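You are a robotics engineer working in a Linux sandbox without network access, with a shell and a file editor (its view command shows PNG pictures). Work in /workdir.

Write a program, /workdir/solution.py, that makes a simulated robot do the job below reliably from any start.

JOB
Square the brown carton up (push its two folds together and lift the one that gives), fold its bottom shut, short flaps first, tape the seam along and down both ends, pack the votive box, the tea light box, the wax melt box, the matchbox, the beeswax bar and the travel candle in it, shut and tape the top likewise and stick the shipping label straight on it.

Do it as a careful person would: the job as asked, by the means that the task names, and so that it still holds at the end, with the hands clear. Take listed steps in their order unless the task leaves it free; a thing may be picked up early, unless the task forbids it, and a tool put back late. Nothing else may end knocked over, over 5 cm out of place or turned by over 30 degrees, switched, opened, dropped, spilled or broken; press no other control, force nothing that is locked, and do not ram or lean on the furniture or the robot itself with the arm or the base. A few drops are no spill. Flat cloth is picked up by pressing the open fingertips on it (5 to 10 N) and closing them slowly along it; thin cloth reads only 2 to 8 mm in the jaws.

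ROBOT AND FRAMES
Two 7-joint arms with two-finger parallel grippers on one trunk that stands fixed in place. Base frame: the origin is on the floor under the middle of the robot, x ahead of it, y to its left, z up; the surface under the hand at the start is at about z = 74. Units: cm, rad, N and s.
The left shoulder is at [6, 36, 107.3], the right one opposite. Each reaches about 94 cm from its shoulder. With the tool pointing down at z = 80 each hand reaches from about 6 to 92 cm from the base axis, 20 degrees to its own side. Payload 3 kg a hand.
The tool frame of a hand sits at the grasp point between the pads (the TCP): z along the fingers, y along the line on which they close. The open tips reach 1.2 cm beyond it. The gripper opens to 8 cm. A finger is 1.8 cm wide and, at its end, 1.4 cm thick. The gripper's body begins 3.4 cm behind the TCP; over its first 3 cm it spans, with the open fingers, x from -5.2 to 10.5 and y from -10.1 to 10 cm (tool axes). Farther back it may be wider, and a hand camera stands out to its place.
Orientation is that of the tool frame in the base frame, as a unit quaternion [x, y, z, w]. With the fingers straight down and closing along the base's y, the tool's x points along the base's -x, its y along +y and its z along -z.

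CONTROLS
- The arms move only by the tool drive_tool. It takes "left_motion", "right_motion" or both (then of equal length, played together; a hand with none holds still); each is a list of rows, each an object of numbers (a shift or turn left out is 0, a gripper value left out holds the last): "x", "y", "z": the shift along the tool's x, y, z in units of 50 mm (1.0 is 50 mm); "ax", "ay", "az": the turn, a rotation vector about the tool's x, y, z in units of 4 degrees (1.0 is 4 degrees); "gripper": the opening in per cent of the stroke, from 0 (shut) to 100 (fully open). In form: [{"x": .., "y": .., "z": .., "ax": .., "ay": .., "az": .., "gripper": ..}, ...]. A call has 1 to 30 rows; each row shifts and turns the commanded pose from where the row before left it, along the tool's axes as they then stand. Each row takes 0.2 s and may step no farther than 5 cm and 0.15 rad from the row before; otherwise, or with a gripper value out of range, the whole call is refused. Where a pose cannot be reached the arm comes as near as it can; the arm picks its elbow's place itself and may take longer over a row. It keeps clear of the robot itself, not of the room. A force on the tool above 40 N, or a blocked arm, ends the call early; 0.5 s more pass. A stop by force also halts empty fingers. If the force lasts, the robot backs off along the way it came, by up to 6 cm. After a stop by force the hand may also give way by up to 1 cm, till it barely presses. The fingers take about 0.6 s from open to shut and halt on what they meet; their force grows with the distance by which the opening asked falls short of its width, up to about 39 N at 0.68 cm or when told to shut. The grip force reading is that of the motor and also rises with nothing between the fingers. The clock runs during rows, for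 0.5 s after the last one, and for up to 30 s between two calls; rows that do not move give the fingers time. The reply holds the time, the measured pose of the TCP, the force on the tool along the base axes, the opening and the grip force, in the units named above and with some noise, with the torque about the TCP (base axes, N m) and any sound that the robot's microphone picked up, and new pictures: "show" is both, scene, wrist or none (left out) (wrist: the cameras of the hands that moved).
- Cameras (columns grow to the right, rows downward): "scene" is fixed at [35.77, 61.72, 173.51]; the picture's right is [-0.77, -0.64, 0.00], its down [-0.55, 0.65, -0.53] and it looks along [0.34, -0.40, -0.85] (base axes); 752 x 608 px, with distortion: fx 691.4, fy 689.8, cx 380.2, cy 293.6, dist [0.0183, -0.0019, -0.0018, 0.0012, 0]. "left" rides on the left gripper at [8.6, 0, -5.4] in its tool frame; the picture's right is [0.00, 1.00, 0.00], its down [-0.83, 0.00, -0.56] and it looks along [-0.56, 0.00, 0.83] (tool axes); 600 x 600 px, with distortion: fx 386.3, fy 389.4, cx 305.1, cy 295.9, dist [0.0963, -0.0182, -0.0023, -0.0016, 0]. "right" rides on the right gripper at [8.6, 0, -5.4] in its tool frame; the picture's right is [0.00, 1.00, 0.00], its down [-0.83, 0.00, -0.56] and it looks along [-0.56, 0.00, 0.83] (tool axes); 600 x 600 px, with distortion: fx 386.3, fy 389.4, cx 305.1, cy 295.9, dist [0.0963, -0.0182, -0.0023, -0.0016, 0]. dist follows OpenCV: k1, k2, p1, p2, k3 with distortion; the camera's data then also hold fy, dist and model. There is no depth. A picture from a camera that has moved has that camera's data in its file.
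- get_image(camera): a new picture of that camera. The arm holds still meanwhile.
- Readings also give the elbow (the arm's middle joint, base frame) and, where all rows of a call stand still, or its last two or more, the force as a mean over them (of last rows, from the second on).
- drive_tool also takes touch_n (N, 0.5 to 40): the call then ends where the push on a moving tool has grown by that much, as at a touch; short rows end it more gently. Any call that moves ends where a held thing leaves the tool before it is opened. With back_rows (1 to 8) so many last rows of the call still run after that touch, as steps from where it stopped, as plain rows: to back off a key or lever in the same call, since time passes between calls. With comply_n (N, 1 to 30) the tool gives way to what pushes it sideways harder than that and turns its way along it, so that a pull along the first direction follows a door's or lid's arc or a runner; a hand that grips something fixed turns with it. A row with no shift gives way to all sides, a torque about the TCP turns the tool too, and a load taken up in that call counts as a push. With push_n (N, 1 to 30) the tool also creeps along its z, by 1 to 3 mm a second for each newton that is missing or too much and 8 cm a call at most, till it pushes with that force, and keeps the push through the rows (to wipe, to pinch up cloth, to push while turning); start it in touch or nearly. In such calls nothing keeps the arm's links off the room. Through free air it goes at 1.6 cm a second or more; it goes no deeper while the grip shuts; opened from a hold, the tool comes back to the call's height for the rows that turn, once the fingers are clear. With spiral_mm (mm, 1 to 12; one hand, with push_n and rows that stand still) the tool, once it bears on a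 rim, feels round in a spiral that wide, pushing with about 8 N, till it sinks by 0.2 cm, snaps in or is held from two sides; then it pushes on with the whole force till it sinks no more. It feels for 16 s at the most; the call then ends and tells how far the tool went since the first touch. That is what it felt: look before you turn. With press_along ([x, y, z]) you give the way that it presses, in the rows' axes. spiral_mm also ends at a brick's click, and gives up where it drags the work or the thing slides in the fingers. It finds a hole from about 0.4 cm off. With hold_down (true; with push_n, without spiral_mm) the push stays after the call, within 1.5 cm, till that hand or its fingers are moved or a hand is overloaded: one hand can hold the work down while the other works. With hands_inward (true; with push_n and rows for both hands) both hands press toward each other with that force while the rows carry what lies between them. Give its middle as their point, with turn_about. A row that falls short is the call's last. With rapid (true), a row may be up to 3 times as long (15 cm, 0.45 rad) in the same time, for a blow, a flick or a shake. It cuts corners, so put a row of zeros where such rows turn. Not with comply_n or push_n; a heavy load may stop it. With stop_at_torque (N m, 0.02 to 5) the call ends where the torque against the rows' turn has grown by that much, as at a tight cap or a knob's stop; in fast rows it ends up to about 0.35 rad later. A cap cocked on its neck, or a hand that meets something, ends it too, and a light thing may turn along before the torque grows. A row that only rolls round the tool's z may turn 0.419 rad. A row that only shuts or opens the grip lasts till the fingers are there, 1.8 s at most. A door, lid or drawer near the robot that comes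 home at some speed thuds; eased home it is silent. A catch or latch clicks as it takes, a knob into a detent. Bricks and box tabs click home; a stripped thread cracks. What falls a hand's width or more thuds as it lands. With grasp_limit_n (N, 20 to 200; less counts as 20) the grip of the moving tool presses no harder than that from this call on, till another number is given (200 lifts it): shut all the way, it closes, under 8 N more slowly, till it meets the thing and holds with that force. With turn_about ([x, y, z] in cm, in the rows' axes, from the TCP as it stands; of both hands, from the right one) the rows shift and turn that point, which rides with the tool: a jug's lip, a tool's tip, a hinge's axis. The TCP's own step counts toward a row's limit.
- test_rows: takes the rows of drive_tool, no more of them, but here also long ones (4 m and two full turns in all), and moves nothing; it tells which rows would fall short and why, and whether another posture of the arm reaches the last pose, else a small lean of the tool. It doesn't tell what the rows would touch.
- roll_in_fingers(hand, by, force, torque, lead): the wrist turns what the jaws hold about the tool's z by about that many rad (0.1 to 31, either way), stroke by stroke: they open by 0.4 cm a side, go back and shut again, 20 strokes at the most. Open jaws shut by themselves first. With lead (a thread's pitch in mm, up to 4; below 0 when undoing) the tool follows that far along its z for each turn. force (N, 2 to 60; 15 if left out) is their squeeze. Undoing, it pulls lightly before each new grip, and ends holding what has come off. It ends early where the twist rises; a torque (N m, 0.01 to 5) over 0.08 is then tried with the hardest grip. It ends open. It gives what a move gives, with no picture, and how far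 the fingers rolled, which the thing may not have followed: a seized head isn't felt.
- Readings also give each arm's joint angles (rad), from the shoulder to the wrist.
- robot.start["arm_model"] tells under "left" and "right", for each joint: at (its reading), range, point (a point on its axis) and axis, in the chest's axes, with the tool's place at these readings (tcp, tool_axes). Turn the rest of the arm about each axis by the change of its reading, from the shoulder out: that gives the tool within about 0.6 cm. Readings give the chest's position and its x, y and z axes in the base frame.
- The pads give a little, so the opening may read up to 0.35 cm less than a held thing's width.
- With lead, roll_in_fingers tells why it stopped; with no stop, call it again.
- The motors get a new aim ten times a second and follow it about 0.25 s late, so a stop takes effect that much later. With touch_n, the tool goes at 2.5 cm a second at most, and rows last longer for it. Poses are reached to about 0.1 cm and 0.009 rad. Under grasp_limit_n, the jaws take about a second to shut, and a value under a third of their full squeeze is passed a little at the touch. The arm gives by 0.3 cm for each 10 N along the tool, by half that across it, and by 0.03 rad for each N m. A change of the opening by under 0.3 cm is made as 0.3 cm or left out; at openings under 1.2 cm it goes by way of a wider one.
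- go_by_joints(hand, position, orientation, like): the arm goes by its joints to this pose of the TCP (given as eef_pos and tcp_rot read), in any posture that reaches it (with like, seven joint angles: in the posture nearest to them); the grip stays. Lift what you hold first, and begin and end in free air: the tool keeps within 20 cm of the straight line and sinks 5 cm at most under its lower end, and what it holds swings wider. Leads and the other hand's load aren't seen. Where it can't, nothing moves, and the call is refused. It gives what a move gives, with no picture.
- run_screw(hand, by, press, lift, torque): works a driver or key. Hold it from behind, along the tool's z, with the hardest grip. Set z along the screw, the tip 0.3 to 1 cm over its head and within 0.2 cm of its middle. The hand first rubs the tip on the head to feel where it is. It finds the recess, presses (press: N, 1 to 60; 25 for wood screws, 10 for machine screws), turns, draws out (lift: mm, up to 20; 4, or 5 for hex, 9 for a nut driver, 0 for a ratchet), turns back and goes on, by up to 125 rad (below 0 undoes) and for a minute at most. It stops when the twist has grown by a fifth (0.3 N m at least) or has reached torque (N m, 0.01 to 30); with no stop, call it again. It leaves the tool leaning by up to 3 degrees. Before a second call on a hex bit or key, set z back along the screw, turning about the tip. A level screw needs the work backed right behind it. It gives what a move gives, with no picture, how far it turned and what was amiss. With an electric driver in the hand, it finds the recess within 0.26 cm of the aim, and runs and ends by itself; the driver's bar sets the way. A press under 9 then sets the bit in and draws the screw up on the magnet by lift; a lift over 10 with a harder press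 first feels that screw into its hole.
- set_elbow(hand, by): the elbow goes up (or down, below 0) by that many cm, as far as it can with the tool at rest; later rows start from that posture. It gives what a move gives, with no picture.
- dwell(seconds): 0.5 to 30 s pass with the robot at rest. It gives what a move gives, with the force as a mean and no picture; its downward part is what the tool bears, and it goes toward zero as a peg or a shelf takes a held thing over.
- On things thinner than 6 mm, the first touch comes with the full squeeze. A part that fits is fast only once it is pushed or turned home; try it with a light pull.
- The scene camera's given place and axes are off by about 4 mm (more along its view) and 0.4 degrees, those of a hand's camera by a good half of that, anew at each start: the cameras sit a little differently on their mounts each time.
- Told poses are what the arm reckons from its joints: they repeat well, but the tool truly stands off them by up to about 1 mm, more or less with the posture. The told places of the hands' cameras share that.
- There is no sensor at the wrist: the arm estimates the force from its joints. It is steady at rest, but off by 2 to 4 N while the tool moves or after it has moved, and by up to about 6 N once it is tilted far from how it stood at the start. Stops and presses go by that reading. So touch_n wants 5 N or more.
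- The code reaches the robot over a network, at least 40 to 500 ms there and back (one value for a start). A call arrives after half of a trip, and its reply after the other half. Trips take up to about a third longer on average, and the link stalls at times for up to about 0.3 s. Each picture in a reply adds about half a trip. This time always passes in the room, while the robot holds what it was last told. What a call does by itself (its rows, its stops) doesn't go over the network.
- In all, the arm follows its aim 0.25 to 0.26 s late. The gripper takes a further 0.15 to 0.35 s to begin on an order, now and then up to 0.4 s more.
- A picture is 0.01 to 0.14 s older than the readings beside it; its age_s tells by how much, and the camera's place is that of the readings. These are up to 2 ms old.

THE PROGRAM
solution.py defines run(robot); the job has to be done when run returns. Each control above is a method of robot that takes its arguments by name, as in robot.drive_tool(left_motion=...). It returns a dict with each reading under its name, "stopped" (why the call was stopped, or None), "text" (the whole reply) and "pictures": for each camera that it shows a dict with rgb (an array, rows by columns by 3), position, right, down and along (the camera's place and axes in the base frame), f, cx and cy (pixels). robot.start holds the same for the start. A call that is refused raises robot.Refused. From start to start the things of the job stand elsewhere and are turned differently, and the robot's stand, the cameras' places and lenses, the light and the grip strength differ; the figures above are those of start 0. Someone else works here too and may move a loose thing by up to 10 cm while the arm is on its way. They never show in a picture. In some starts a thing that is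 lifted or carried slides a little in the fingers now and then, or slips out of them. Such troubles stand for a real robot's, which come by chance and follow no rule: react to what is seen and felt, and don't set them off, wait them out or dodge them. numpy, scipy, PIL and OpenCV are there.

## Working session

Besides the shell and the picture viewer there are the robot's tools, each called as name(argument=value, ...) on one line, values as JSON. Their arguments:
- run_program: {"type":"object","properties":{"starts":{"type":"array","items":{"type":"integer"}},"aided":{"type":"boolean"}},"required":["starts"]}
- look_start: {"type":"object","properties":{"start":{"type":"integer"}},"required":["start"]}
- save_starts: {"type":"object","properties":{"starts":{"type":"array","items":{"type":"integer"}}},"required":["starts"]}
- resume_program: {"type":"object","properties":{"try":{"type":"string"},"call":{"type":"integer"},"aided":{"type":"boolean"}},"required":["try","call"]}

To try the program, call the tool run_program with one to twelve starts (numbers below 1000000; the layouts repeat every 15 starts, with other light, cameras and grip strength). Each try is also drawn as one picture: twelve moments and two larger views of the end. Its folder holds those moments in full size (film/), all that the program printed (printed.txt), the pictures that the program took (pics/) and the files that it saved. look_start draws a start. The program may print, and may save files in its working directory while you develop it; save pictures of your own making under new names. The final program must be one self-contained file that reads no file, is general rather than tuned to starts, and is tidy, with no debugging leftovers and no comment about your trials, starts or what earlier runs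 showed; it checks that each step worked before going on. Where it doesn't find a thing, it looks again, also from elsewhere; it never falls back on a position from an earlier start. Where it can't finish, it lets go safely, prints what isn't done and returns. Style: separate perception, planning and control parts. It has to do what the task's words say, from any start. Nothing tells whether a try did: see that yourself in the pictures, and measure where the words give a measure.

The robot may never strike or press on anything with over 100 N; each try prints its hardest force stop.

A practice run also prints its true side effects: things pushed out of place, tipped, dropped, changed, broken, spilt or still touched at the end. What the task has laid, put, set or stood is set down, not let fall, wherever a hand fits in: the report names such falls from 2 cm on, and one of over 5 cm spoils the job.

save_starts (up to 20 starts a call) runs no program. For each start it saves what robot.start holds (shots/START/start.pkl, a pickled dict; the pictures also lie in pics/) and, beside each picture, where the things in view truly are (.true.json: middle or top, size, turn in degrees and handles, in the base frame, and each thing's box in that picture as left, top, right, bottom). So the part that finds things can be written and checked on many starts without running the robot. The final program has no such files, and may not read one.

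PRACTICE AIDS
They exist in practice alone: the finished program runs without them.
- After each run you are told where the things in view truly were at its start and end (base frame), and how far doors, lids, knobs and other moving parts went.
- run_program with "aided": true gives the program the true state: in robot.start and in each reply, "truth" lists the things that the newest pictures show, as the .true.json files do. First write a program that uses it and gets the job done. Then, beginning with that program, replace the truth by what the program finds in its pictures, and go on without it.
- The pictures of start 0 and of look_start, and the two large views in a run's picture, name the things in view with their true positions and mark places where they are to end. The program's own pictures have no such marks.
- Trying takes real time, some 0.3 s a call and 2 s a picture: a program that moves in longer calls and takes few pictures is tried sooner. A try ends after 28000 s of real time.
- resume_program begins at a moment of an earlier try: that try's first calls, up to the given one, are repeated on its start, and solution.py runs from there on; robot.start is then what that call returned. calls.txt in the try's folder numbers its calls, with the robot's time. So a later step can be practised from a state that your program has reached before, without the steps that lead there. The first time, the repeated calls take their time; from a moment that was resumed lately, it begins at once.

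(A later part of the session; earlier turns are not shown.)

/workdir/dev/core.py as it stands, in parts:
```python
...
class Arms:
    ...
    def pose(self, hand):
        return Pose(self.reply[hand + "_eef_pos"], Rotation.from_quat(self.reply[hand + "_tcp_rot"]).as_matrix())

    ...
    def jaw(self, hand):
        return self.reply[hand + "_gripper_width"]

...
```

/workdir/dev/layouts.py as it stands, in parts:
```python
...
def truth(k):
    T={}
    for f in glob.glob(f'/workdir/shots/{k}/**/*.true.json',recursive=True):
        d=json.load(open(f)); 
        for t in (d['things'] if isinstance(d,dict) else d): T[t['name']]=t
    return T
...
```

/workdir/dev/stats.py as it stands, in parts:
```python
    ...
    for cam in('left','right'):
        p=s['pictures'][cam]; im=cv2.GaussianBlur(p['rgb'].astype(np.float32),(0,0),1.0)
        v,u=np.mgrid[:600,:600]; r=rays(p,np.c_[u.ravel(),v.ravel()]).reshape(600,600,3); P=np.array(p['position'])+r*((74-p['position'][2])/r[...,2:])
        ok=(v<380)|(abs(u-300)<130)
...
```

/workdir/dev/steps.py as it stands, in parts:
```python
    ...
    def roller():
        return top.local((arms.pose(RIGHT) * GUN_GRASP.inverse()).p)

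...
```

```bash
cd /workdir/dev; cat > a_core.py <<'E'
"""Set up, pack, tape and label a folding carton with two arms.

The file has five parts: geometry, perception, planning, control, and the job that ties them together.
Lengths are in cm, angles in degrees, forces in N.
"""
import math

import cv2
import numpy as np
from scipy.ndimage import map_coordinates
from scipy.optimize import least_squares
from scipy.spatial.transform import Rotation

# ======================================================================================================================
# Geometry
# ======================================================================================================================

X, Y, Z = np.eye(3)
LEFT, RIGHT = HANDS = "left", "right"
SIDE = {LEFT: 1, RIGHT: -1}
SHOULDER = {LEFT: np.array([6.0, 36.0, 107.3]), RIGHT: np.array([6.0, -36.0, 107.3])}
TABLE, TABLE_EDGE = 74.0, 53.0
TIP = 1.2


class Failed(Exception):
    """A step of the job could not be done."""


class Stopped(Failed):
    """A move ended early."""


def unit(v):
    v = np.asarray(v, float)
    return v / np.linalg.norm(v)


def rot(axis, degrees):
    return Rotation.from_rotvec(unit(axis) * math.radians(degrees)).as_matrix()


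def sin(degrees):
    return math.sin(math.radians(degrees))


def cos(degrees):
    return math.cos(math.radians(degrees))


def heading(degrees):
    return np.array([cos(degrees), sin(degrees), 0.0])


def bearing(v):
    return math.degrees(math.atan2(v[1], v[0]))


def wrap(degrees, period=360.0):
    return (degrees + period / 2) % period - period / 2


def ramp(value, start, end):
    return float(np.clip((value - start) / (end - start), 0, 1))


def sweep(start, end, step):
    """Values after `start` up to `end`, no more than `step` apart."""
    return np.linspace(start, end, max(math.ceil(abs(end - start) / step), 1) + 1)[1:]


def tool_axes(fingers, camera):
    """Tool frame with the fingers along one vector and the camera toward another."""
    z = unit(fingers)
    x = unit(camera - z * (z @ camera))
    return np.column_stack([x, np.cross(z, x), z])


def turn_between(a, b):
    return math.degrees(Rotation.from_matrix(a.T @ b).magnitude())


DOWN = tool_axes(-Z, -X)


class Pose:
    """A place p and an orientation R, optionally with a jaw opening."""

    def __init__(self, p, R, jaw=None):
        self.p, self.R, self.jaw = np.asarray(p, float), R, jaw

    @staticmethod
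    def level(x, y, z, yaw):
        return Pose([x, y, z], rot(Z, yaw))

    @staticmethod
    def placing(local, point, R, jaw=None):
        """The pose that has orientation R and puts its own point `local` at `point`."""
        return Pose(np.asarray(point, float) - R @ np.asarray(local, float), R, jaw)

    @property
    def yaw(self):
        return bearing(self.R[:, 0])

    def at(self, *local):
        return self.p + self.R @ np.array(local, float)

    def carry(self, points):
        return self.p + points @ self.R.T

    def local(self, points):
        return (np.asarray(points, float) - self.p) @ self.R

    def shifted(self, by):
        return Pose(self.p + by, self.R, self.jaw)

    def backed(self, distance):
        return self.shifted(-distance * self.R[:, 2])

    def at_height(self, z):
        return Pose([*self.p[:2], z], self.R, self.jaw)

    def turned(self, axis, degrees, about):
        Q = rot(axis, degrees)
        return Pose(about + Q @ (self.p - about), Q @ self.R, self.jaw)

    def opened(self, jaw):
        return Pose(self.p, self.R, jaw)

    def apart(self, other, lever=10.0):
        """How far a point `lever` from the origin may lie from its place under the other pose."""
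        return np.linalg.norm(self.p - other.p) + lever * math.radians(turn_between(self.R, other.R))

    def __mul__(self, other):
        return Pose(self.p + self.R @ other.p, self.R @ other.R, other.jaw)

    def inverse(self):
        return Pose(-self.p @ self.R, self.R.T)


def between(a, b, share):
    spin = Rotation.from_matrix(a.R.T @ b.R).as_rotvec()
    return Pose(a.p + (b.p - a.p) * share, a.R @ Rotation.from_rotvec(spin * share).as_matrix(), b.jaw)


def box(low, high):
    return np.array([[x, y, z] for x in (low[0], high[0]) for y in (low[1], high[1]) for z in (low[2], high[2])], float)


def drum(x, y, radius, low, high):
    return np.array([[x + radius * cos(a), y + radius * sin(a), z] for a in range(0, 360, 15) for z in (low, high)])


def hand_boxes(jaw):
    """Lower and upper corners of the gripper's parts in the tool frame: body, motor, camera and fingers."""
    half = jaw / 2
    fingers = np.array([[-0.9, half, -2.4, 0.9, half + 1.4, TIP], [-1.05, half, -3.4, 1.05, half + 2.6, -1.6]])
    return np.vstack([[[-2.9, -10.2, -11, 2.9, 10.2, -3.4], [-5.2, -1.5, -8.2, -2.5, 1.5, -4.5], [7.6, -1.4, -8.4, 11.1, 1.4, -5.1]],
                      fingers, fingers[:, [0, 4, 2, 3, 1, 5]] * [1, -1, 1, 1, -1, 1]]).reshape(-1, 2, 3)


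# The carton: inner lengths of its walls, width of its flaps, thickness of its card.
LONG, SHORT, DEPTH, FLAP, CARD = 22.0, 16.0, 10.2, 8.0, 0.35
FAR_FLAP, LEFT_FLAP, NEAR_FLAP, RIGHT_FLAP = range(4)


def tube_parts(skew, upper, lower):
    """Walls and flaps of the carton around its middle, x along the long walls and z along the tube.

    `skew` is the angle between its walls; `upper` and `lower` are the angles of the flaps, 0 open and 90 shut.
    """
    long, short = LONG / 2 * X, SHORT / 2 * heading(skew)
    corners, parts = box((-1, 0, 0), (1, 1, CARD)), []
    for k, (middle, half) in enumerate(((long, short), (short, -long), (-long, -short), (-short, long))):
        inward, crease = np.cross(Z, unit(half)), DEPTH / 2 - (0.4 if k in (FAR_FLAP, NEAR_FLAP) else 0)
        parts.append(middle - crease * Z + corners @ [half, 2 * crease * Z, -inward])
        for up, angle in ((Z, upper[k]), (-Z, lower[k])):
            along, normal = cos(angle) * up + sin(angle) * inward, sin(angle) * up - cos(angle) * inward
            parts.append(middle + crease * up + corners @ [half - 0.15 * unit(half), FLAP * along, normal])
    return parts


class LyingCarton:
    """The tube on its front wall: `hinge` is the middle of that wall's right crease, `axis` runs from bottom to top."""

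    def __init__(self, x, y, yaw, skew):
        self.values, self.skew = [x, y, yaw, skew], skew
        self.hinge, self.axis, self.across = np.array([x, y, TABLE + CARD]), heading(yaw), heading(yaw + 90)

    def fold(self, skew):
        return self.hinge + SHORT * (sin(skew) * Z - cos(skew) * self.across)

    @property
    def middle(self):
        return (self.hinge + self.fold(self.skew) + LONG * self.across) / 2

    def parts(self):
        frame = Pose(self.middle, np.column_stack([-self.across, Z, -self.axis]))
        return [frame.carry(part) for part in tube_parts(self.skew, [0] * 4, [0] * 4)]


class StandingCarton:
    """The tube on end, either on its open top flaps or on its shut bottom; x runs along the seam, away from the robot."""

    def __init__(self, upright, x, y, yaw, skew, *flaps):
        self.upright, self.values, self.skew, self.flaps = upright, [x, y, yaw, skew, *flaps], skew, np.array(flaps)
        self.rim = Pose.level(x, y, TABLE + DEPTH + (0 if upright else FLAP), yaw)
        self.top, self.floor = self.rim.shifted(CARD * Z), self.rim.at_height(TABLE + 0.4)

    def with_flaps(self, short, long):
        return StandingCarton(self.upright, *self.values[:4], short, long, short, long)

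    def parts(self):
        frame = self.rim.shifted(-DEPTH / 2 * Z)
        return [frame.carry(part) for part in tube_parts(self.skew, self.flaps, [90 * self.upright] * 4)]


TEA, VOTIVE, CANDLE = "tea light box", "votive box", "travel candle"
WAX, MATCHES, BEESWAX = "wax melt box", "matchbox", "beeswax bar"
SIZE = {TEA: (8.2, 4.2, 3.4), VOTIVE: (4.8, 4.8, 4.2), CANDLE: (5.5, 5.5, 3.7),
        WAX: (8.5, 5.0, 2.8), MATCHES: (5.8, 3.8, 1.8), BEESWAX: (6.6, 3.0, 2.2)}


def good_shape(name):
    """A good in its own frame: origin under its middle, x along it."""
    length, width, height = SIZE[name]
    if name == CANDLE:
        return drum(0, 0, width / 2, 0, height)
    return box((-length / 2, -width / 2, 0), (length / 2, width / 2, height))


# The tape gun lies on its side; its x runs from the handle to the roller.
GUN_LEVEL, ROLLER, ROLLER_RADIUS = TABLE + 2.9, np.array([14.2, -5.1, 0.0]), 1.15
GUN_HANDLE, GUN_ROLL = box((-15.3, -2.8, -1.6), (-2.3, -0.6, 1.6)), drum(3.8, 0.9, 5.3, -2.4, 2.4)
# The label lies on its feeder; its x runs from the free end to the feeder.
LABEL_LEVEL, LABEL_LENGTH, LABEL_WIDTH = TABLE + 7.5, 11.4, 7.6
LABEL = box((-LABEL_LENGTH / 2, -LABEL_WIDTH / 2, -0.02), (LABEL_LENGTH / 2, LABEL_WIDTH / 2, 0))
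FEEDER = box((-3.3, -6, -7.5), (8.5, 6, 0))
E
cat > b_see.py <<'E'
from a_core import *  #D


# ======================================================================================================================
# Perception: colour masks from the hand cameras, and silhouettes of the models fitted to them
# ======================================================================================================================

# Range of hue and least saturation, once the table has been balanced to grey.
COLOUR = {TEA: (195, 228, 0.2), VOTIVE: (250, 295, 0.17), WAX: (100, 160, 0.17), MATCHES: (-18, 16, 0.3),
          BEESWAX: (34, 58, 0.55), CANDLE: (34, 58, 0.55), "card": (20, 46, 0.3), "red": (-18, 16, 0.5), "tape": (16, 38, 0.67)}


def reported_pose(reply, hand):
    return Pose(reply[hand + "_eef_pos"], Rotation.from_quat(reply[hand + "_tcp_rot"]).as_matrix())


def grown(mask, pixels):
    """The mask dilated by so many pixels, or eroded where that is below zero."""
    kernel = cv2.getStructuringElement(cv2.MORPH_ELLIPSE, (2 * abs(pixels) + 1,) * 2)
    return (cv2.dilate if pixels > 0 else cv2.erode)(mask.astype(np.uint8), kernel) > 0


def blobs(mask, least=60):
    """Convex outlines of the mask's connected parts, largest first."""
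    contours = cv2.findContours(mask.astype(np.uint8), cv2.RETR_EXTERNAL, cv2.CHAIN_APPROX_SIMPLE)[0]
    return [cv2.convexHull(c) for c in sorted(contours, key=cv2.contourArea, reverse=True) if cv2.contourArea(c) > least]


class View:
    """One picture of a hand camera, undistorted and balanced against the table's colour `white`."""

    def __init__(self, reply, hand, white=None):
        picture = reply["pictures"][hand]
        self.lens = np.array([[picture["f"], 0, picture["cx"]], [0, picture.get("fy", picture["f"]), picture["cy"]], [0, 0, 1]])
        self.camera = Pose(picture["position"], np.column_stack([picture[axis] for axis in ("right", "down", "along")]))
        rgb = cv2.undistort(np.ascontiguousarray(picture["rgb"]), self.lens, np.array(picture.get("dist", [0] * 5), float))
        rgb = cv2.GaussianBlur(rgb.astype(np.float32), (0, 0), 1.0)
        self.shape = rgb.shape[:2]
        self.pixels = np.dstack(np.meshgrid(np.arange(self.shape[1]), np.arange(self.shape[0])))
        self.ground = self.on_level(self.pixels, TABLE)
        frame = np.pad(np.zeros(np.subtract(self.shape, 8), bool), 4, constant_values=True)
        self.hidden = frame | grown(self.draw([part for h in HANDS for part in self._robot_parts(reply, h, h == hand)]), 7)
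        self.white = self._table_colour(rgb) if white is None else white
        hue, self.saturation, self.value = cv2.split(cv2.cvtColor((rgb / self.white).astype(np.float32), cv2.COLOR_RGB2HSV))
        self.hue = (hue + 40) % 360 - 40

    @staticmethod
    def _robot_parts(reply, hand, own):
        pose, boxes = reported_pose(reply, hand), hand_boxes(reply[hand + "_gripper_width"])
        if own:
            return [pose.carry(box(*corners)) for corners in boxes[3:]]
        link = box((-7, -7, -7), (7, 7, 7))
        forearm = np.vstack([pose.at(0, 0, -21) + link, reply[hand + "_elbow"] + link])
        return [pose.carry(box(*corners)) for corners in (*boxes, ((-5, -5, -26), (5, 5, -11)))] + [forearm]

    def _table_colour(self, rgb):
        greyish = rgb.min(axis=2) > 0.7 * rgb.max(axis=2)
        return np.median(rgb[self.over_table(TABLE) & greyish & ~self.hidden], axis=0)

    def project(self, points):
        local = self.camera.local(points)
        depth = np.maximum(local[:, 2], 1.0)
        return local[:, :2] / depth[:, None] * self.lens.diagonal()[:2] + self.lens[:2, 2], depth

    def on_level(self, pixels, z):
        """Where the rays through the pixels meet a level plane."""
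        plane = (np.asarray(pixels, float) - self.lens[:2, 2]) / self.lens.diagonal()[:2]
        rays = plane @ self.camera.R[:, :2].T + self.camera.R[:, 2]
        return self.camera.p + rays * (z - self.camera.p[2]) / np.minimum(rays[..., 2:], -0.02)

    def over_table(self, z):
        """The pixels that show the working part of the table, for things of about that height."""
        x, y = np.moveaxis(self.on_level(self.pixels, z)[..., :2], -1, 0)
        return (self.ground[..., 0] > TABLE_EDGE - 3) & (x < 98) & (y > -62) & (y < 78)

    def fill(self, outlines):
        mask = np.zeros(self.shape, np.uint8)
        for outline in outlines:
            cv2.fillConvexPoly(mask, cv2.convexHull(np.round(outline).astype(np.int32)), 1)
        return mask > 0

    def draw(self, parts):
        return self.fill([self.project(part)[0] for part in parts if self.camera.local(part)[:, 2].max() > 1])

    def colour(self, name):
        low, high, saturation = COLOUR[name]
        return (self.hue > low) & (self.hue < high) & (self.saturation > saturation) & (self.value > 0.06)

    def middle(self, mask, z):
        return self.on_level(self.pixels[mask].mean(axis=0), z)


class Sighting:
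    """The mask of a thing in a view, with each pixel's signed distance from the mask's edge."""

    def __init__(self, view, mask, hidden=False):
        self.view, self.mask, self.hidden = view, mask, view.hidden | hidden
        outside, inside = (cv2.distanceTransform(m.astype(np.uint8), cv2.DIST_L2, 5) for m in (~mask, mask))
        self.field = cv2.GaussianBlur(np.clip(outside - inside + mask - 0.5, -150, 150).astype(np.float32), (0, 0), 1.0)

    def outline(self, parts):
        """Visible points of the parts' silhouette, as weights on their corners."""
        corners = self.view.project(np.vstack(parts))[0]
        weights, first = [], 0
        for part in parts:
            hull = first + cv2.convexHull(corners[first:first + len(part)].astype(np.float32), returnPoints=False).ravel()
            for a, b in zip(hull, np.roll(hull, 1)):
                count = min(int(np.linalg.norm(corners[a] - corners[b]) / 7 + 0.7), 200)
                shares = (np.arange(count) + 0.5) / max(count, 1)
                weights.append(np.zeros((count, len(corners))))
                weights[-1][:, a], weights[-1][:, b] = shares, 1 - shares
            first += len(part)
        weights = np.vstack(weights)
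        unseen = self.hidden | grown(self.view.draw(parts), -2)
        column, row = np.clip(np.round(weights @ corners), 0, np.subtract(self.view.shape[::-1], 1)).astype(int).T
        return weights[~unseen[row, column]]

    def misses(self, parts, outline):
        """How far outside the mask each point of the outline lies, in cm."""
        corners, depth = self.view.project(np.vstack(parts))
        pixels = map_coordinates(self.field, (outline @ corners).T[::-1], output=float, order=1, mode="nearest")
        return pixels * (outline @ depth) / self.view.lens[0, 0]


def fit(model, guess, spread, sightings, scales=(2.5, 1.0, 0.4, 0.15)):
    """The values near `guess` for which the silhouette of model(values) fits best, and the share of it that fits."""
    guess, spread = np.array(guess, float), np.array(spread, float)
    values = guess

    def misses(trial):
        parts = model(trial)
        return np.concatenate([sighting.misses(parts, outline) for sighting, outline in zip(sightings, outlines)])

    def residuals(change):
        miss = misses(guess + change * spread)
        return scale * np.r_[np.sign(miss) * np.sqrt(np.log1p((miss / scale) ** 2)), 1.5 * change]

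    for scale in scales:
        outlines = [sighting.outline(model(values)) for sighting in sightings]
        if sum(map(len, outlines)) < 12:
            return guess, 0.0
        values = guess + spread * least_squares(residuals, (values - guess) / spread, max_nfev=12, ftol=1e-4).x
    return values, float(np.mean(np.abs(misses(values)) < 0.35))


def best_fit(model, guesses, spread, sightings, enough=0.85):
    """Fit from one guess after the other, until one fits well enough."""
    best = guesses[0], 0.0
    for guess in guesses:
        best = max(best, fit(model, guess, spread, sightings), key=lambda result: result[1])
        if best[1] > enough:
            break
    return best


def card_sighting(view):
    """Card and the tape on it. The floor has about the same colour, so outlines against it are left out."""
    mask = grown(grown(view.colour("card"), -1), 3)
    return Sighting(view, grown(mask, -2), view.ground[..., 0] < TABLE_EDGE)


def nearby(values):
    """A guess, and others around it for a thing that may have been moved."""
    offsets = [(0, 0, 0)] + [(7 * cos(a), 7 * sin(a), 0) for a in range(0, 360, 60)] + [(0, 0, -20), (0, 0, 20)]
    return [np.r_[np.add(values[:3], offset), values[3:]] for offset in offsets]


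def find_flat_carton(views):
    """A first guess of the flat carton from the largest patches of plain card."""
    points = []
    for view in views:
        plain = grown(view.colour("card") & ~view.colour("tape") & (view.ground[..., 0] > TABLE_EDGE) & view.over_table(TABLE), -4)
        points += [view.on_level(outline[:, 0], TABLE + 1) for outline in blobs(plain, 5000)]
    if not points:
        return None
    (x, y), (width, height), angle = cv2.minAreaRect(np.vstack(points)[:, :2].astype(np.float32))
    yaw = wrap(angle + (90 if width > height else 0), 180)
    return LyingCarton(*(np.array([x, y]) - (LONG - SHORT) / 2 * heading(yaw + 90)[:2]), yaw, 2)


def fit_lying_carton(views, guess, flat=False):
    sightings = [card_sighting(view) for view in views]
    guesses = nearby(guess.values) + [[*guess.values[:3], skew] for skew in (() if flat else (10, 45, 85, 120))]
    values, quality = best_fit(lambda v: LyingCarton(*v).parts(), guesses, [6, 6, 15, 0.1 if flat else 20], sightings, 0.75)
    return LyingCarton(*values), quality


def fit_standing_carton(views, guess):
    sightings = [card_sighting(view) for view in views]
    values, quality = best_fit(lambda v: StandingCarton(guess.upright, *v).parts(), nearby(guess.values),
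                               [6, 6, 15, 4, 12, 12, 12, 12], sightings, 0.7)
    return StandingCarton(guess.upright, *values), quality


def good_masks(view, name):
    """Patches of a good's colour, with the print and the glare on them filled in."""
    low, high = COLOUR[name][:2]
    strong = grown(grown(view.colour(name), -1), 1) & ~view.hidden
    pale = (view.hue > low - 8) & (view.hue < high + 8) & (view.saturation > 0.1) & (view.saturation < 0.35) & (view.value > 1.15)
    for outline in blobs(grown(grown(strong | pale | (view.saturation < 0.12) & (view.value > 1.55), 2), -2)):
        mask = view.fill([outline])
        if (mask & strong).sum() > 0.15 * mask.sum():
            yield mask


def fit_good(view, name, level=TABLE, hidden=False):
    """Every place in the view where the good fits, as (pose, quality), the best first."""
    shape, found = good_shape(name), []

    def model(values):
        return [Pose.level(*values[:2], level, values[2]).carry(shape)]

    for mask in good_masks(view, name):
        x, y, _ = view.middle(mask, level + SIZE[name][2] / 2)
        if not (48 < x < 100 and -62 < y < 80 and 0.3 < mask.sum() / (view.draw(model([x, y, 0])).sum() + 1) < 2):
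            continue
        sighting = Sighting(view, mask, hidden)
        for yaw in {CANDLE: [0], VOTIVE: [0, 45]}.get(name, [0, 60, 120]):
            values, share = fit(model, [x, y, yaw], [3, 3, 90], [sighting], (1.0, 0.5, 0.25, 0.12))
            drawn = view.draw(model(values)) & ~sighting.hidden
            overlap = (drawn & mask).sum() / ((drawn | mask & ~sighting.hidden).sum() + 1)
            found.append((Pose.level(*values[:2], level, values[2]), overlap * (1 + share) / 2))
    return sorted(found, key=lambda place: -place[1])


def fit_gun(views, guess=None):
    sightings = [Sighting(view, grown(grown(view.colour("red") | view.colour("tape"), 2), -2)) for view in views]
    guesses = [] if guess is None else [[*guess.p[:2], guess.yaw]]
    for view in views:
        reds = [view.middle(view.fill([outline]), GUN_LEVEL + 2) for outline in blobs(view.colour("red") & view.over_table(GUN_LEVEL), 300)[:4]]
        for hub, handle in ((a, b) for a in reds for b in reds if 7 < np.linalg.norm(a - b) < 16):
            yaw = bearing(hub - handle) - 11
            guesses.append([*(hub - rot(Z, yaw) @ GUN_ROLL.mean(axis=0))[:2], yaw])
    if not guesses:
        return None, 0.0

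    def model(values):
        return [Pose.level(*values[:2], GUN_LEVEL, values[2]).carry(part) for part in (GUN_HANDLE, GUN_ROLL)]

    values, quality = best_fit(model, guesses, [5, 5, 20], sightings, 0.75)
    return Pose.level(*values[:2], GUN_LEVEL, values[2]), quality


def fit_label(view):
    """The label, by its outline against the dark feeder."""
    best = None, 0.0
    dark = grown(grown((view.value < 0.55) & (view.saturation < 0.5) & ~view.hidden & view.over_table(LABEL_LEVEL), -3), 3)
    for outline in blobs(grown(grown(dark, 4), -4), 2500)[:3]:
        feeder = view.fill([outline])
        bright = feeder & (view.value > 0.66 * np.percentile(view.value[feeder], 92))
        patches = blobs(grown(grown(grown(bright, -2), 8), -6), 800)
        if not patches:
            continue
        mask = view.fill(patches[:1])
        sighting, middle = Sighting(view, mask, ~grown(feeder, -5)), view.middle(mask, LABEL_LEVEL)
        for yaw in range(-60, 61, 30):
            values, quality = fit(lambda v: [Pose.level(*v[:2], LABEL_LEVEL, v[2]).carry(LABEL)],
                                  [*(middle - 1.2 * heading(yaw))[:2], yaw], [3, 3, 40], [sighting], (1.0, 0.5, 0.25, 0.12))
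            label = Pose.level(*values[:2], LABEL_LEVEL, values[2])
            body = view.draw([label.carry(FEEDER)]) & ~view.hidden
            best = max(best, (label, quality * (body & feeder).sum() / ((body | feeder).sum() + 1)), key=lambda result: result[1])
    return best
E
cat > tsee.py <<'E'
import sys,pickle,time
from b_see import *
from layouts import truth
def overlay(view,parts,rgb=None,mask=None):
    im=cv2.cvtColor(np.dstack([(view.hue%360),view.saturation,view.value*150]).astype(np.float32),cv2.COLOR_HSV2BGR).clip(0,255).astype(np.uint8)
    im[view.hidden]//=2
    for m,c in ((mask,(255,0,255)),(view.draw(parts) if parts else None,(0,255,0))):
        if m is not None: cv2.drawContours(im,cv2.findContours(m.astype(np.uint8),cv2.RETR_LIST,cv2.CHAIN_APPROX_NONE)[0],-1,c,1)
    return im
if __name__=='__main__':
  E={}
  for k in range(35):
    s=pickle.load(open(f'../shots/{k}/start.pkl','rb')); T={**truth(k%15),**truth(k)}
    V=[View(s,h) for h in HANDS]; t0=time.time(); o=[]
    g=find_flat_carton(V); c,q=fit_lying_carton(V,g,True); t=T['brown carton']; e=c.hinge+11*c.across-t['centre']
    E.setdefault('carton',[]).append([e[0],e[1],wrap(c.values[2]-t['yaw']-90),q,k])
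    gun,q=fit_gun(V[1:]); t=T.get('red tape gun')
    if t and gun: E.setdefault('gun',[]).append([*(gun.p[:2]-t['centre'][:2])@gun.R[:2,:2],wrap(gun.yaw-t['yaw']),q,k])
    lab,q=fit_label(V[1]); t=T['shipping label']
    if lab and q>0.5: E.setdefault('label',[]).append([*(lab.p[:2]-t['centre'][:2]),wrap(lab.yaw-t['yaw']-90),q,k])
    for n in SIZE:
        f=fit_good(V[0],n); t=T[n]
        if V[0].hidden[V[0].draw([Pose.level(*t['centre'][:2],74,t['yaw']).carry(good_shape(n))])].mean()>0.15: continue
        p,q=f[0] if f else (Pose.level(0,0,0,0),0)
        E.setdefault(n,[]).append([*(p.p[:2]-t['centre'][:2]),0 if n==CANDLE else wrap(p.yaw-t['yaw'],90 if n==VOTIVE else 180),q,k])
  print('time',time.time()-t0)
  for n,a in E.items():
    a=np.array(a); bad=(np.abs(a[:,:3])>[.7,.7,5]).any(1); g=a[~bad]
    print(n,len(a),'mean',g[:,:3].mean(0).round(2),'sd',g[:,:3].std(0).round(2),'q',np.percentile(g[:,3],[0,50]).round(2),'bad',a[bad].round(1).tolist()[:5])
E
time python tsee.py 2>&1 | grep -v Warn | tail -20
```

```text
    return _quantile_unchecked(
        a, q, axis, out, overwrite_input, method, keepdims, weights)
    return _ureduce(a,
                    func=_quantile_ureduce_func,
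    ...<5 lines>...
                    overwrite_input=overwrite_input,
                    method=method)
    r = func(a, **kwargs)
    result = _quantile(arr,
                       quantiles=q,
    ...<2 lines>...
                       out=out,
                       weights=wgt)
    slices_having_nans = np.isnan(arr[-1, ...])
                                  ~~~^^^^^^^^^
IndexError: index -1 is out of bounds for axis 0 with size 0
real	0m23.982s
user	0m23.482s
sys	0m0.703s
```

```bash
cd /workdir; ls -la . dev; wc -l dev/*.py
```

```text
.:
total 44
drwxr-xr-x  7 agent agent 4096 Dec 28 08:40 .
drwxr-xr-x 22 root  root  4096 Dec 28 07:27 ..
drwxr-xr-x  3 agent agent 4096 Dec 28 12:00 dev
drwxr-xr-x  2 agent agent 4096 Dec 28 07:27 pics
drwxr-xr-x 58 agent agent 4096 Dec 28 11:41 runs
drwxr-xr-x 37 agent agent 4096 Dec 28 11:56 shots
-rw-r--r--  1 agent agent  575 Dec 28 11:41 solution.py
drwxr-xr-x  3 agent agent 4096 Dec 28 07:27 start0

dev:
total 3564
drwxr-xr-x 3 agent agent    4096 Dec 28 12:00 .
drwxr-xr-x 7 agent agent    4096 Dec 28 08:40 ..
drwxr-xr-x 2 agent agent    4096 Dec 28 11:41 __pycache__
-rw-r--r-- 1 agent agent  427920 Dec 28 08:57 a.png
-rw-r--r-- 1 agent agent    8733 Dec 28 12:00 a_core.py
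-rw-r--r-- 1 agent agent  419149 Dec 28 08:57 b.png
-rw-r--r-- 1 agent agent   13746 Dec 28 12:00 b_see.py
-rw-r--r-- 1 agent agent    1852 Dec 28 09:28 clear.py
-rw-r--r-- 1 agent agent    9410 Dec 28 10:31 core.py
-rw-r--r-- 1 agent agent    3750 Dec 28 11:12 dbg.py
-rw-r--r-- 1 agent agent    2662 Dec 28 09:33 kin.py
-rw-r--r-- 1 agent agent    1796 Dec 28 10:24 layouts.py
-rw-r--r-- 1 agent agent    6958 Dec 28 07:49 lib.py
-rw-r--r-- 1 agent agent 1378871 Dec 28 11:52 m.png
-rw-r--r-- 1 agent agent 1261546 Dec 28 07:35 m2.png
-rw-r--r-- 1 agent agent     758 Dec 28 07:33 mont.py
-rw-r--r-- 1 agent agent    2396 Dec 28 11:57 stats.py
-rw-r--r-- 1 agent agent   23559 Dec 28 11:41 steps.py
-rw-r--r-- 1 agent agent    6510 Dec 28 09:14 steps_old.py
-rw-r--r-- 1 agent agent   23559 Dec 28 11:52 steps_v2.py
-rw-r--r-- 1 agent agent     978 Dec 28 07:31 sum.py
-rw-r--r-- 1 agent agent     694 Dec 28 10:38 t.py
-rw-r--r-- 1 agent agent    1882 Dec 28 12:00 tsee.py
   238 dev/a_core.py
   262 dev/b_see.py
    33 dev/clear.py
   259 dev/core.py
    64 dev/dbg.py
    48 dev/kin.py
    27 dev/layouts.py
   119 dev/lib.py
    16 dev/mont.py
    38 dev/stats.py
   493 dev/steps.py
   135 dev/steps_old.py
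   493 dev/steps_v2.py
    17 dev/sum.py
    13 dev/t.py
    29 dev/tsee.py
  2284 total
```

```bash
cd /workdir; cat dev/a_core.py
```

```text
"""Set up, pack, tape and label a folding carton with two arms.

The file has five parts: geometry, perception, planning, control, and the job that ties them together.
Lengths are in cm, angles in degrees, forces in N.
"""
import math

import cv2
import numpy as np
from scipy.ndimage import map_coordinates
from scipy.optimize import least_squares
from scipy.spatial.transform import Rotation

# ======================================================================================================================
# Geometry
# ======================================================================================================================

X, Y, Z = np.eye(3)
LEFT, RIGHT = HANDS = "left", "right"
SIDE = {LEFT: 1, RIGHT: -1}
SHOULDER = {LEFT: np.array([6.0, 36.0, 107.3]), RIGHT: np.array([6.0, -36.0, 107.3])}
TABLE, TABLE_EDGE = 74.0, 53.0
TIP = 1.2


class Failed(Exception):
    """A step of the job could not be done."""


class Stopped(Failed):
    """A move ended early."""


def unit(v):
    v = np.asarray(v, float)
    return v / np.linalg.norm(v)


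def rot(axis, degrees):
    return Rotation.from_rotvec(unit(axis) * math.radians(degrees)).as_matrix()


def sin(degrees):
    return math.sin(math.radians(degrees))


def cos(degrees):
    return math.cos(math.radians(degrees))


def heading(degrees):
    return np.array([cos(degrees), sin(degrees), 0.0])


def bearing(v):
    return math.degrees(math.atan2(v[1], v[0]))


def wrap(degrees, period=360.0):
    return (degrees + period / 2) % period - period / 2


def ramp(value, start, end):
    return float(np.clip((value - start) / (end - start), 0, 1))


def sweep(start, end, step):
    """Values after `start` up to `end`, no more than `step` apart."""
    return np.linspace(start, end, max(math.ceil(abs(end - start) / step), 1) + 1)[1:]


def tool_axes(fingers, camera):
    """Tool frame with the fingers along one vector and the camera toward another."""
    z = unit(fingers)
    x = unit(camera - z * (z @ camera))
    return np.column_stack([x, np.cross(z, x), z])


def turn_between(a, b):
    return math.degrees(Rotation.from_matrix(a.T @ b).magnitude())


DOWN = tool_axes(-Z, -X)


class Pose:
    """A place p and an orientation R, optionally with a jaw opening."""

    def __init__(self, p, R, jaw=None):
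        self.p, self.R, self.jaw = np.asarray(p, float), R, jaw

    @staticmethod
    def level(x, y, z, yaw):
        return Pose([x, y, z], rot(Z, yaw))

    @staticmethod
    def placing(local, point, R, jaw=None):
        """The pose that has orientation R and puts its own point `local` at `point`."""
        return Pose(np.asarray(point, float) - R @ np.asarray(local, float), R, jaw)

    @property
    def yaw(self):
        return bearing(self.R[:, 0])

    def at(self, *local):
        return self.p + self.R @ np.array(local, float)

    def carry(self, points):
        return self.p + points @ self.R.T

    def local(self, points):
        return (np.asarray(points, float) - self.p) @ self.R

    def shifted(self, by):
        return Pose(self.p + by, self.R, self.jaw)

    def backed(self, distance):
        return self.shifted(-distance * self.R[:, 2])

    def at_height(self, z):
        return Pose([*self.p[:2], z], self.R, self.jaw)

    def turned(self, axis, degrees, about):
        Q = rot(axis, degrees)
        return Pose(about + Q @ (self.p - about), Q @ self.R, self.jaw)

    def opened(self, jaw):
        return Pose(self.p, self.R, jaw)

    def apart(self, other, lever=10.0):
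        """How far a point `lever` from the origin may lie from its place under the other pose."""
        return np.linalg.norm(self.p - other.p) + lever * math.radians(turn_between(self.R, other.R))

    def __mul__(self, other):
        return Pose(self.p + self.R @ other.p, self.R @ other.R, other.jaw)

    def inverse(self):
        return Pose(-self.p @ self.R, self.R.T)


def between(a, b, share):
    spin = Rotation.from_matrix(a.R.T @ b.R).as_rotvec()
    return Pose(a.p + (b.p - a.p) * share, a.R @ Rotation.from_rotvec(spin * share).as_matrix(), b.jaw)


def box(low, high):
    return np.array([[x, y, z] for x in (low[0], high[0]) for y in (low[1], high[1]) for z in (low[2], high[2])], float)


def drum(x, y, radius, low, high):
    return np.array([[x + radius * cos(a), y + radius * sin(a), z] for a in range(0, 360, 15) for z in (low, high)])


def hand_boxes(jaw):
    """Lower and upper corners of the gripper's parts in the tool frame: body, motor, camera and fingers."""
    half = jaw / 2
    fingers = np.array([[-0.9, half, -2.4, 0.9, half + 1.4, TIP], [-1.05, half, -3.4, 1.05, half + 2.6, -1.6]])
    return np.vstack([[[-2.9, -10.2, -11, 2.9, 10.2, -3.4], [-5.2, -1.5, -8.2, -2.5, 1.5, -4.5], [7.6, -1.4, -8.4, 11.1, 1.4, -5.1]],
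                      fingers, fingers[:, [0, 4, 2, 3, 1, 5]] * [1, -1, 1, 1, -1, 1]]).reshape(-1, 2, 3)


# The carton: inner lengths of its walls, width of its flaps, thickness of its card.
LONG, SHORT, DEPTH, FLAP, CARD = 22.0, 16.0, 10.2, 8.0, 0.35
FAR_FLAP, LEFT_FLAP, NEAR_FLAP, RIGHT_FLAP = range(4)


def tube_parts(skew, upper, lower):
    """Walls and flaps of the carton around its middle, x along the long walls and z along the tube.

    `skew` is the angle between its walls; `upper` and `lower` are the angles of the flaps, 0 open and 90 shut.
    """
    long, short = LONG / 2 * X, SHORT / 2 * heading(skew)
    corners, parts = box((-1, 0, 0), (1, 1, CARD)), []
    for k, (middle, half) in enumerate(((long, short), (short, -long), (-long, -short), (-short, long))):
        inward, crease = np.cross(Z, unit(half)), DEPTH / 2 - (0.4 if k in (FAR_FLAP, NEAR_FLAP) else 0)
        parts.append(middle - crease * Z + corners @ [half, 2 * crease * Z, -inward])
        for up, angle in ((Z, upper[k]), (-Z, lower[k])):
            along, normal = cos(angle) * up + sin(angle) * inward, sin(angle) * up - cos(angle) * inward
            parts.append(middle + crease * up + corners @ [half - 0.15 * unit(half), FLAP * along, normal])
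    return parts


class LyingCarton:
    """The tube on its front wall: `hinge` is the middle of that wall's right crease, `axis` runs from bottom to top."""

    def __init__(self, x, y, yaw, skew):
        self.values, self.skew = [x, y, yaw, skew], skew
        self.hinge, self.axis, self.across = np.array([x, y, TABLE + CARD]), heading(yaw), heading(yaw + 90)

    def fold(self, skew):
        return self.hinge + SHORT * (sin(skew) * Z - cos(skew) * self.across)

    @property
    def middle(self):
        return (self.hinge + self.fold(self.skew) + LONG * self.across) / 2

    def parts(self):
        frame = Pose(self.middle, np.column_stack([-self.across, Z, -self.axis]))
        return [frame.carry(part) for part in tube_parts(self.skew, [0] * 4, [0] * 4)]


class StandingCarton:
    """The tube on end, either on its open top flaps or on its shut bottom; x runs along the seam, away from the robot."""

    def __init__(self, upright, x, y, yaw, skew, *flaps):
        self.upright, self.values, self.skew, self.flaps = upright, [x, y, yaw, skew, *flaps], skew, np.array(flaps)
        self.rim = Pose.level(x, y, TABLE + DEPTH + (0 if upright else FLAP), yaw)
        self.top, self.floor = self.rim.shifted(CARD * Z), self.rim.at_height(TABLE + 0.4)

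    def with_flaps(self, short, long):
        return StandingCarton(self.upright, *self.values[:4], short, long, short, long)

    def parts(self):
        frame = self.rim.shifted(-DEPTH / 2 * Z)
        return [frame.carry(part) for part in tube_parts(self.skew, self.flaps, [90 * self.upright] * 4)]


TEA, VOTIVE, CANDLE = "tea light box", "votive box", "travel candle"
WAX, MATCHES, BEESWAX = "wax melt box", "matchbox", "beeswax bar"
SIZE = {TEA: (8.2, 4.2, 3.4), VOTIVE: (4.8, 4.8, 4.2), CANDLE: (5.5, 5.5, 3.7),
        WAX: (8.5, 5.0, 2.8), MATCHES: (5.8, 3.8, 1.8), BEESWAX: (6.6, 3.0, 2.2)}


def good_shape(name):
    """A good in its own frame: origin under its middle, x along it."""
    length, width, height = SIZE[name]
    if name == CANDLE:
        return drum(0, 0, width / 2, 0, height)
    return box((-length / 2, -width / 2, 0), (length / 2, width / 2, height))


# The tape gun lies on its side; its x runs from the handle to the roller.
GUN_LEVEL, ROLLER, ROLLER_RADIUS = TABLE + 2.9, np.array([14.2, -5.1, 0.0]), 1.15
GUN_HANDLE, GUN_ROLL = box((-15.3, -2.8, -1.6), (-2.3, -0.6, 1.6)), drum(3.8, 0.9, 5.3, -2.4, 2.4)
# The label lies on its feeder; its x runs from the free end to the feeder.
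LABEL_LEVEL, LABEL_LENGTH, LABEL_WIDTH = TABLE + 7.5, 11.4, 7.6
LABEL = box((-LABEL_LENGTH / 2, -LABEL_WIDTH / 2, -0.02), (LABEL_LENGTH / 2, LABEL_WIDTH / 2, 0))
FEEDER = box((-3.3, -6, -7.5), (8.5, 6, 0))
```

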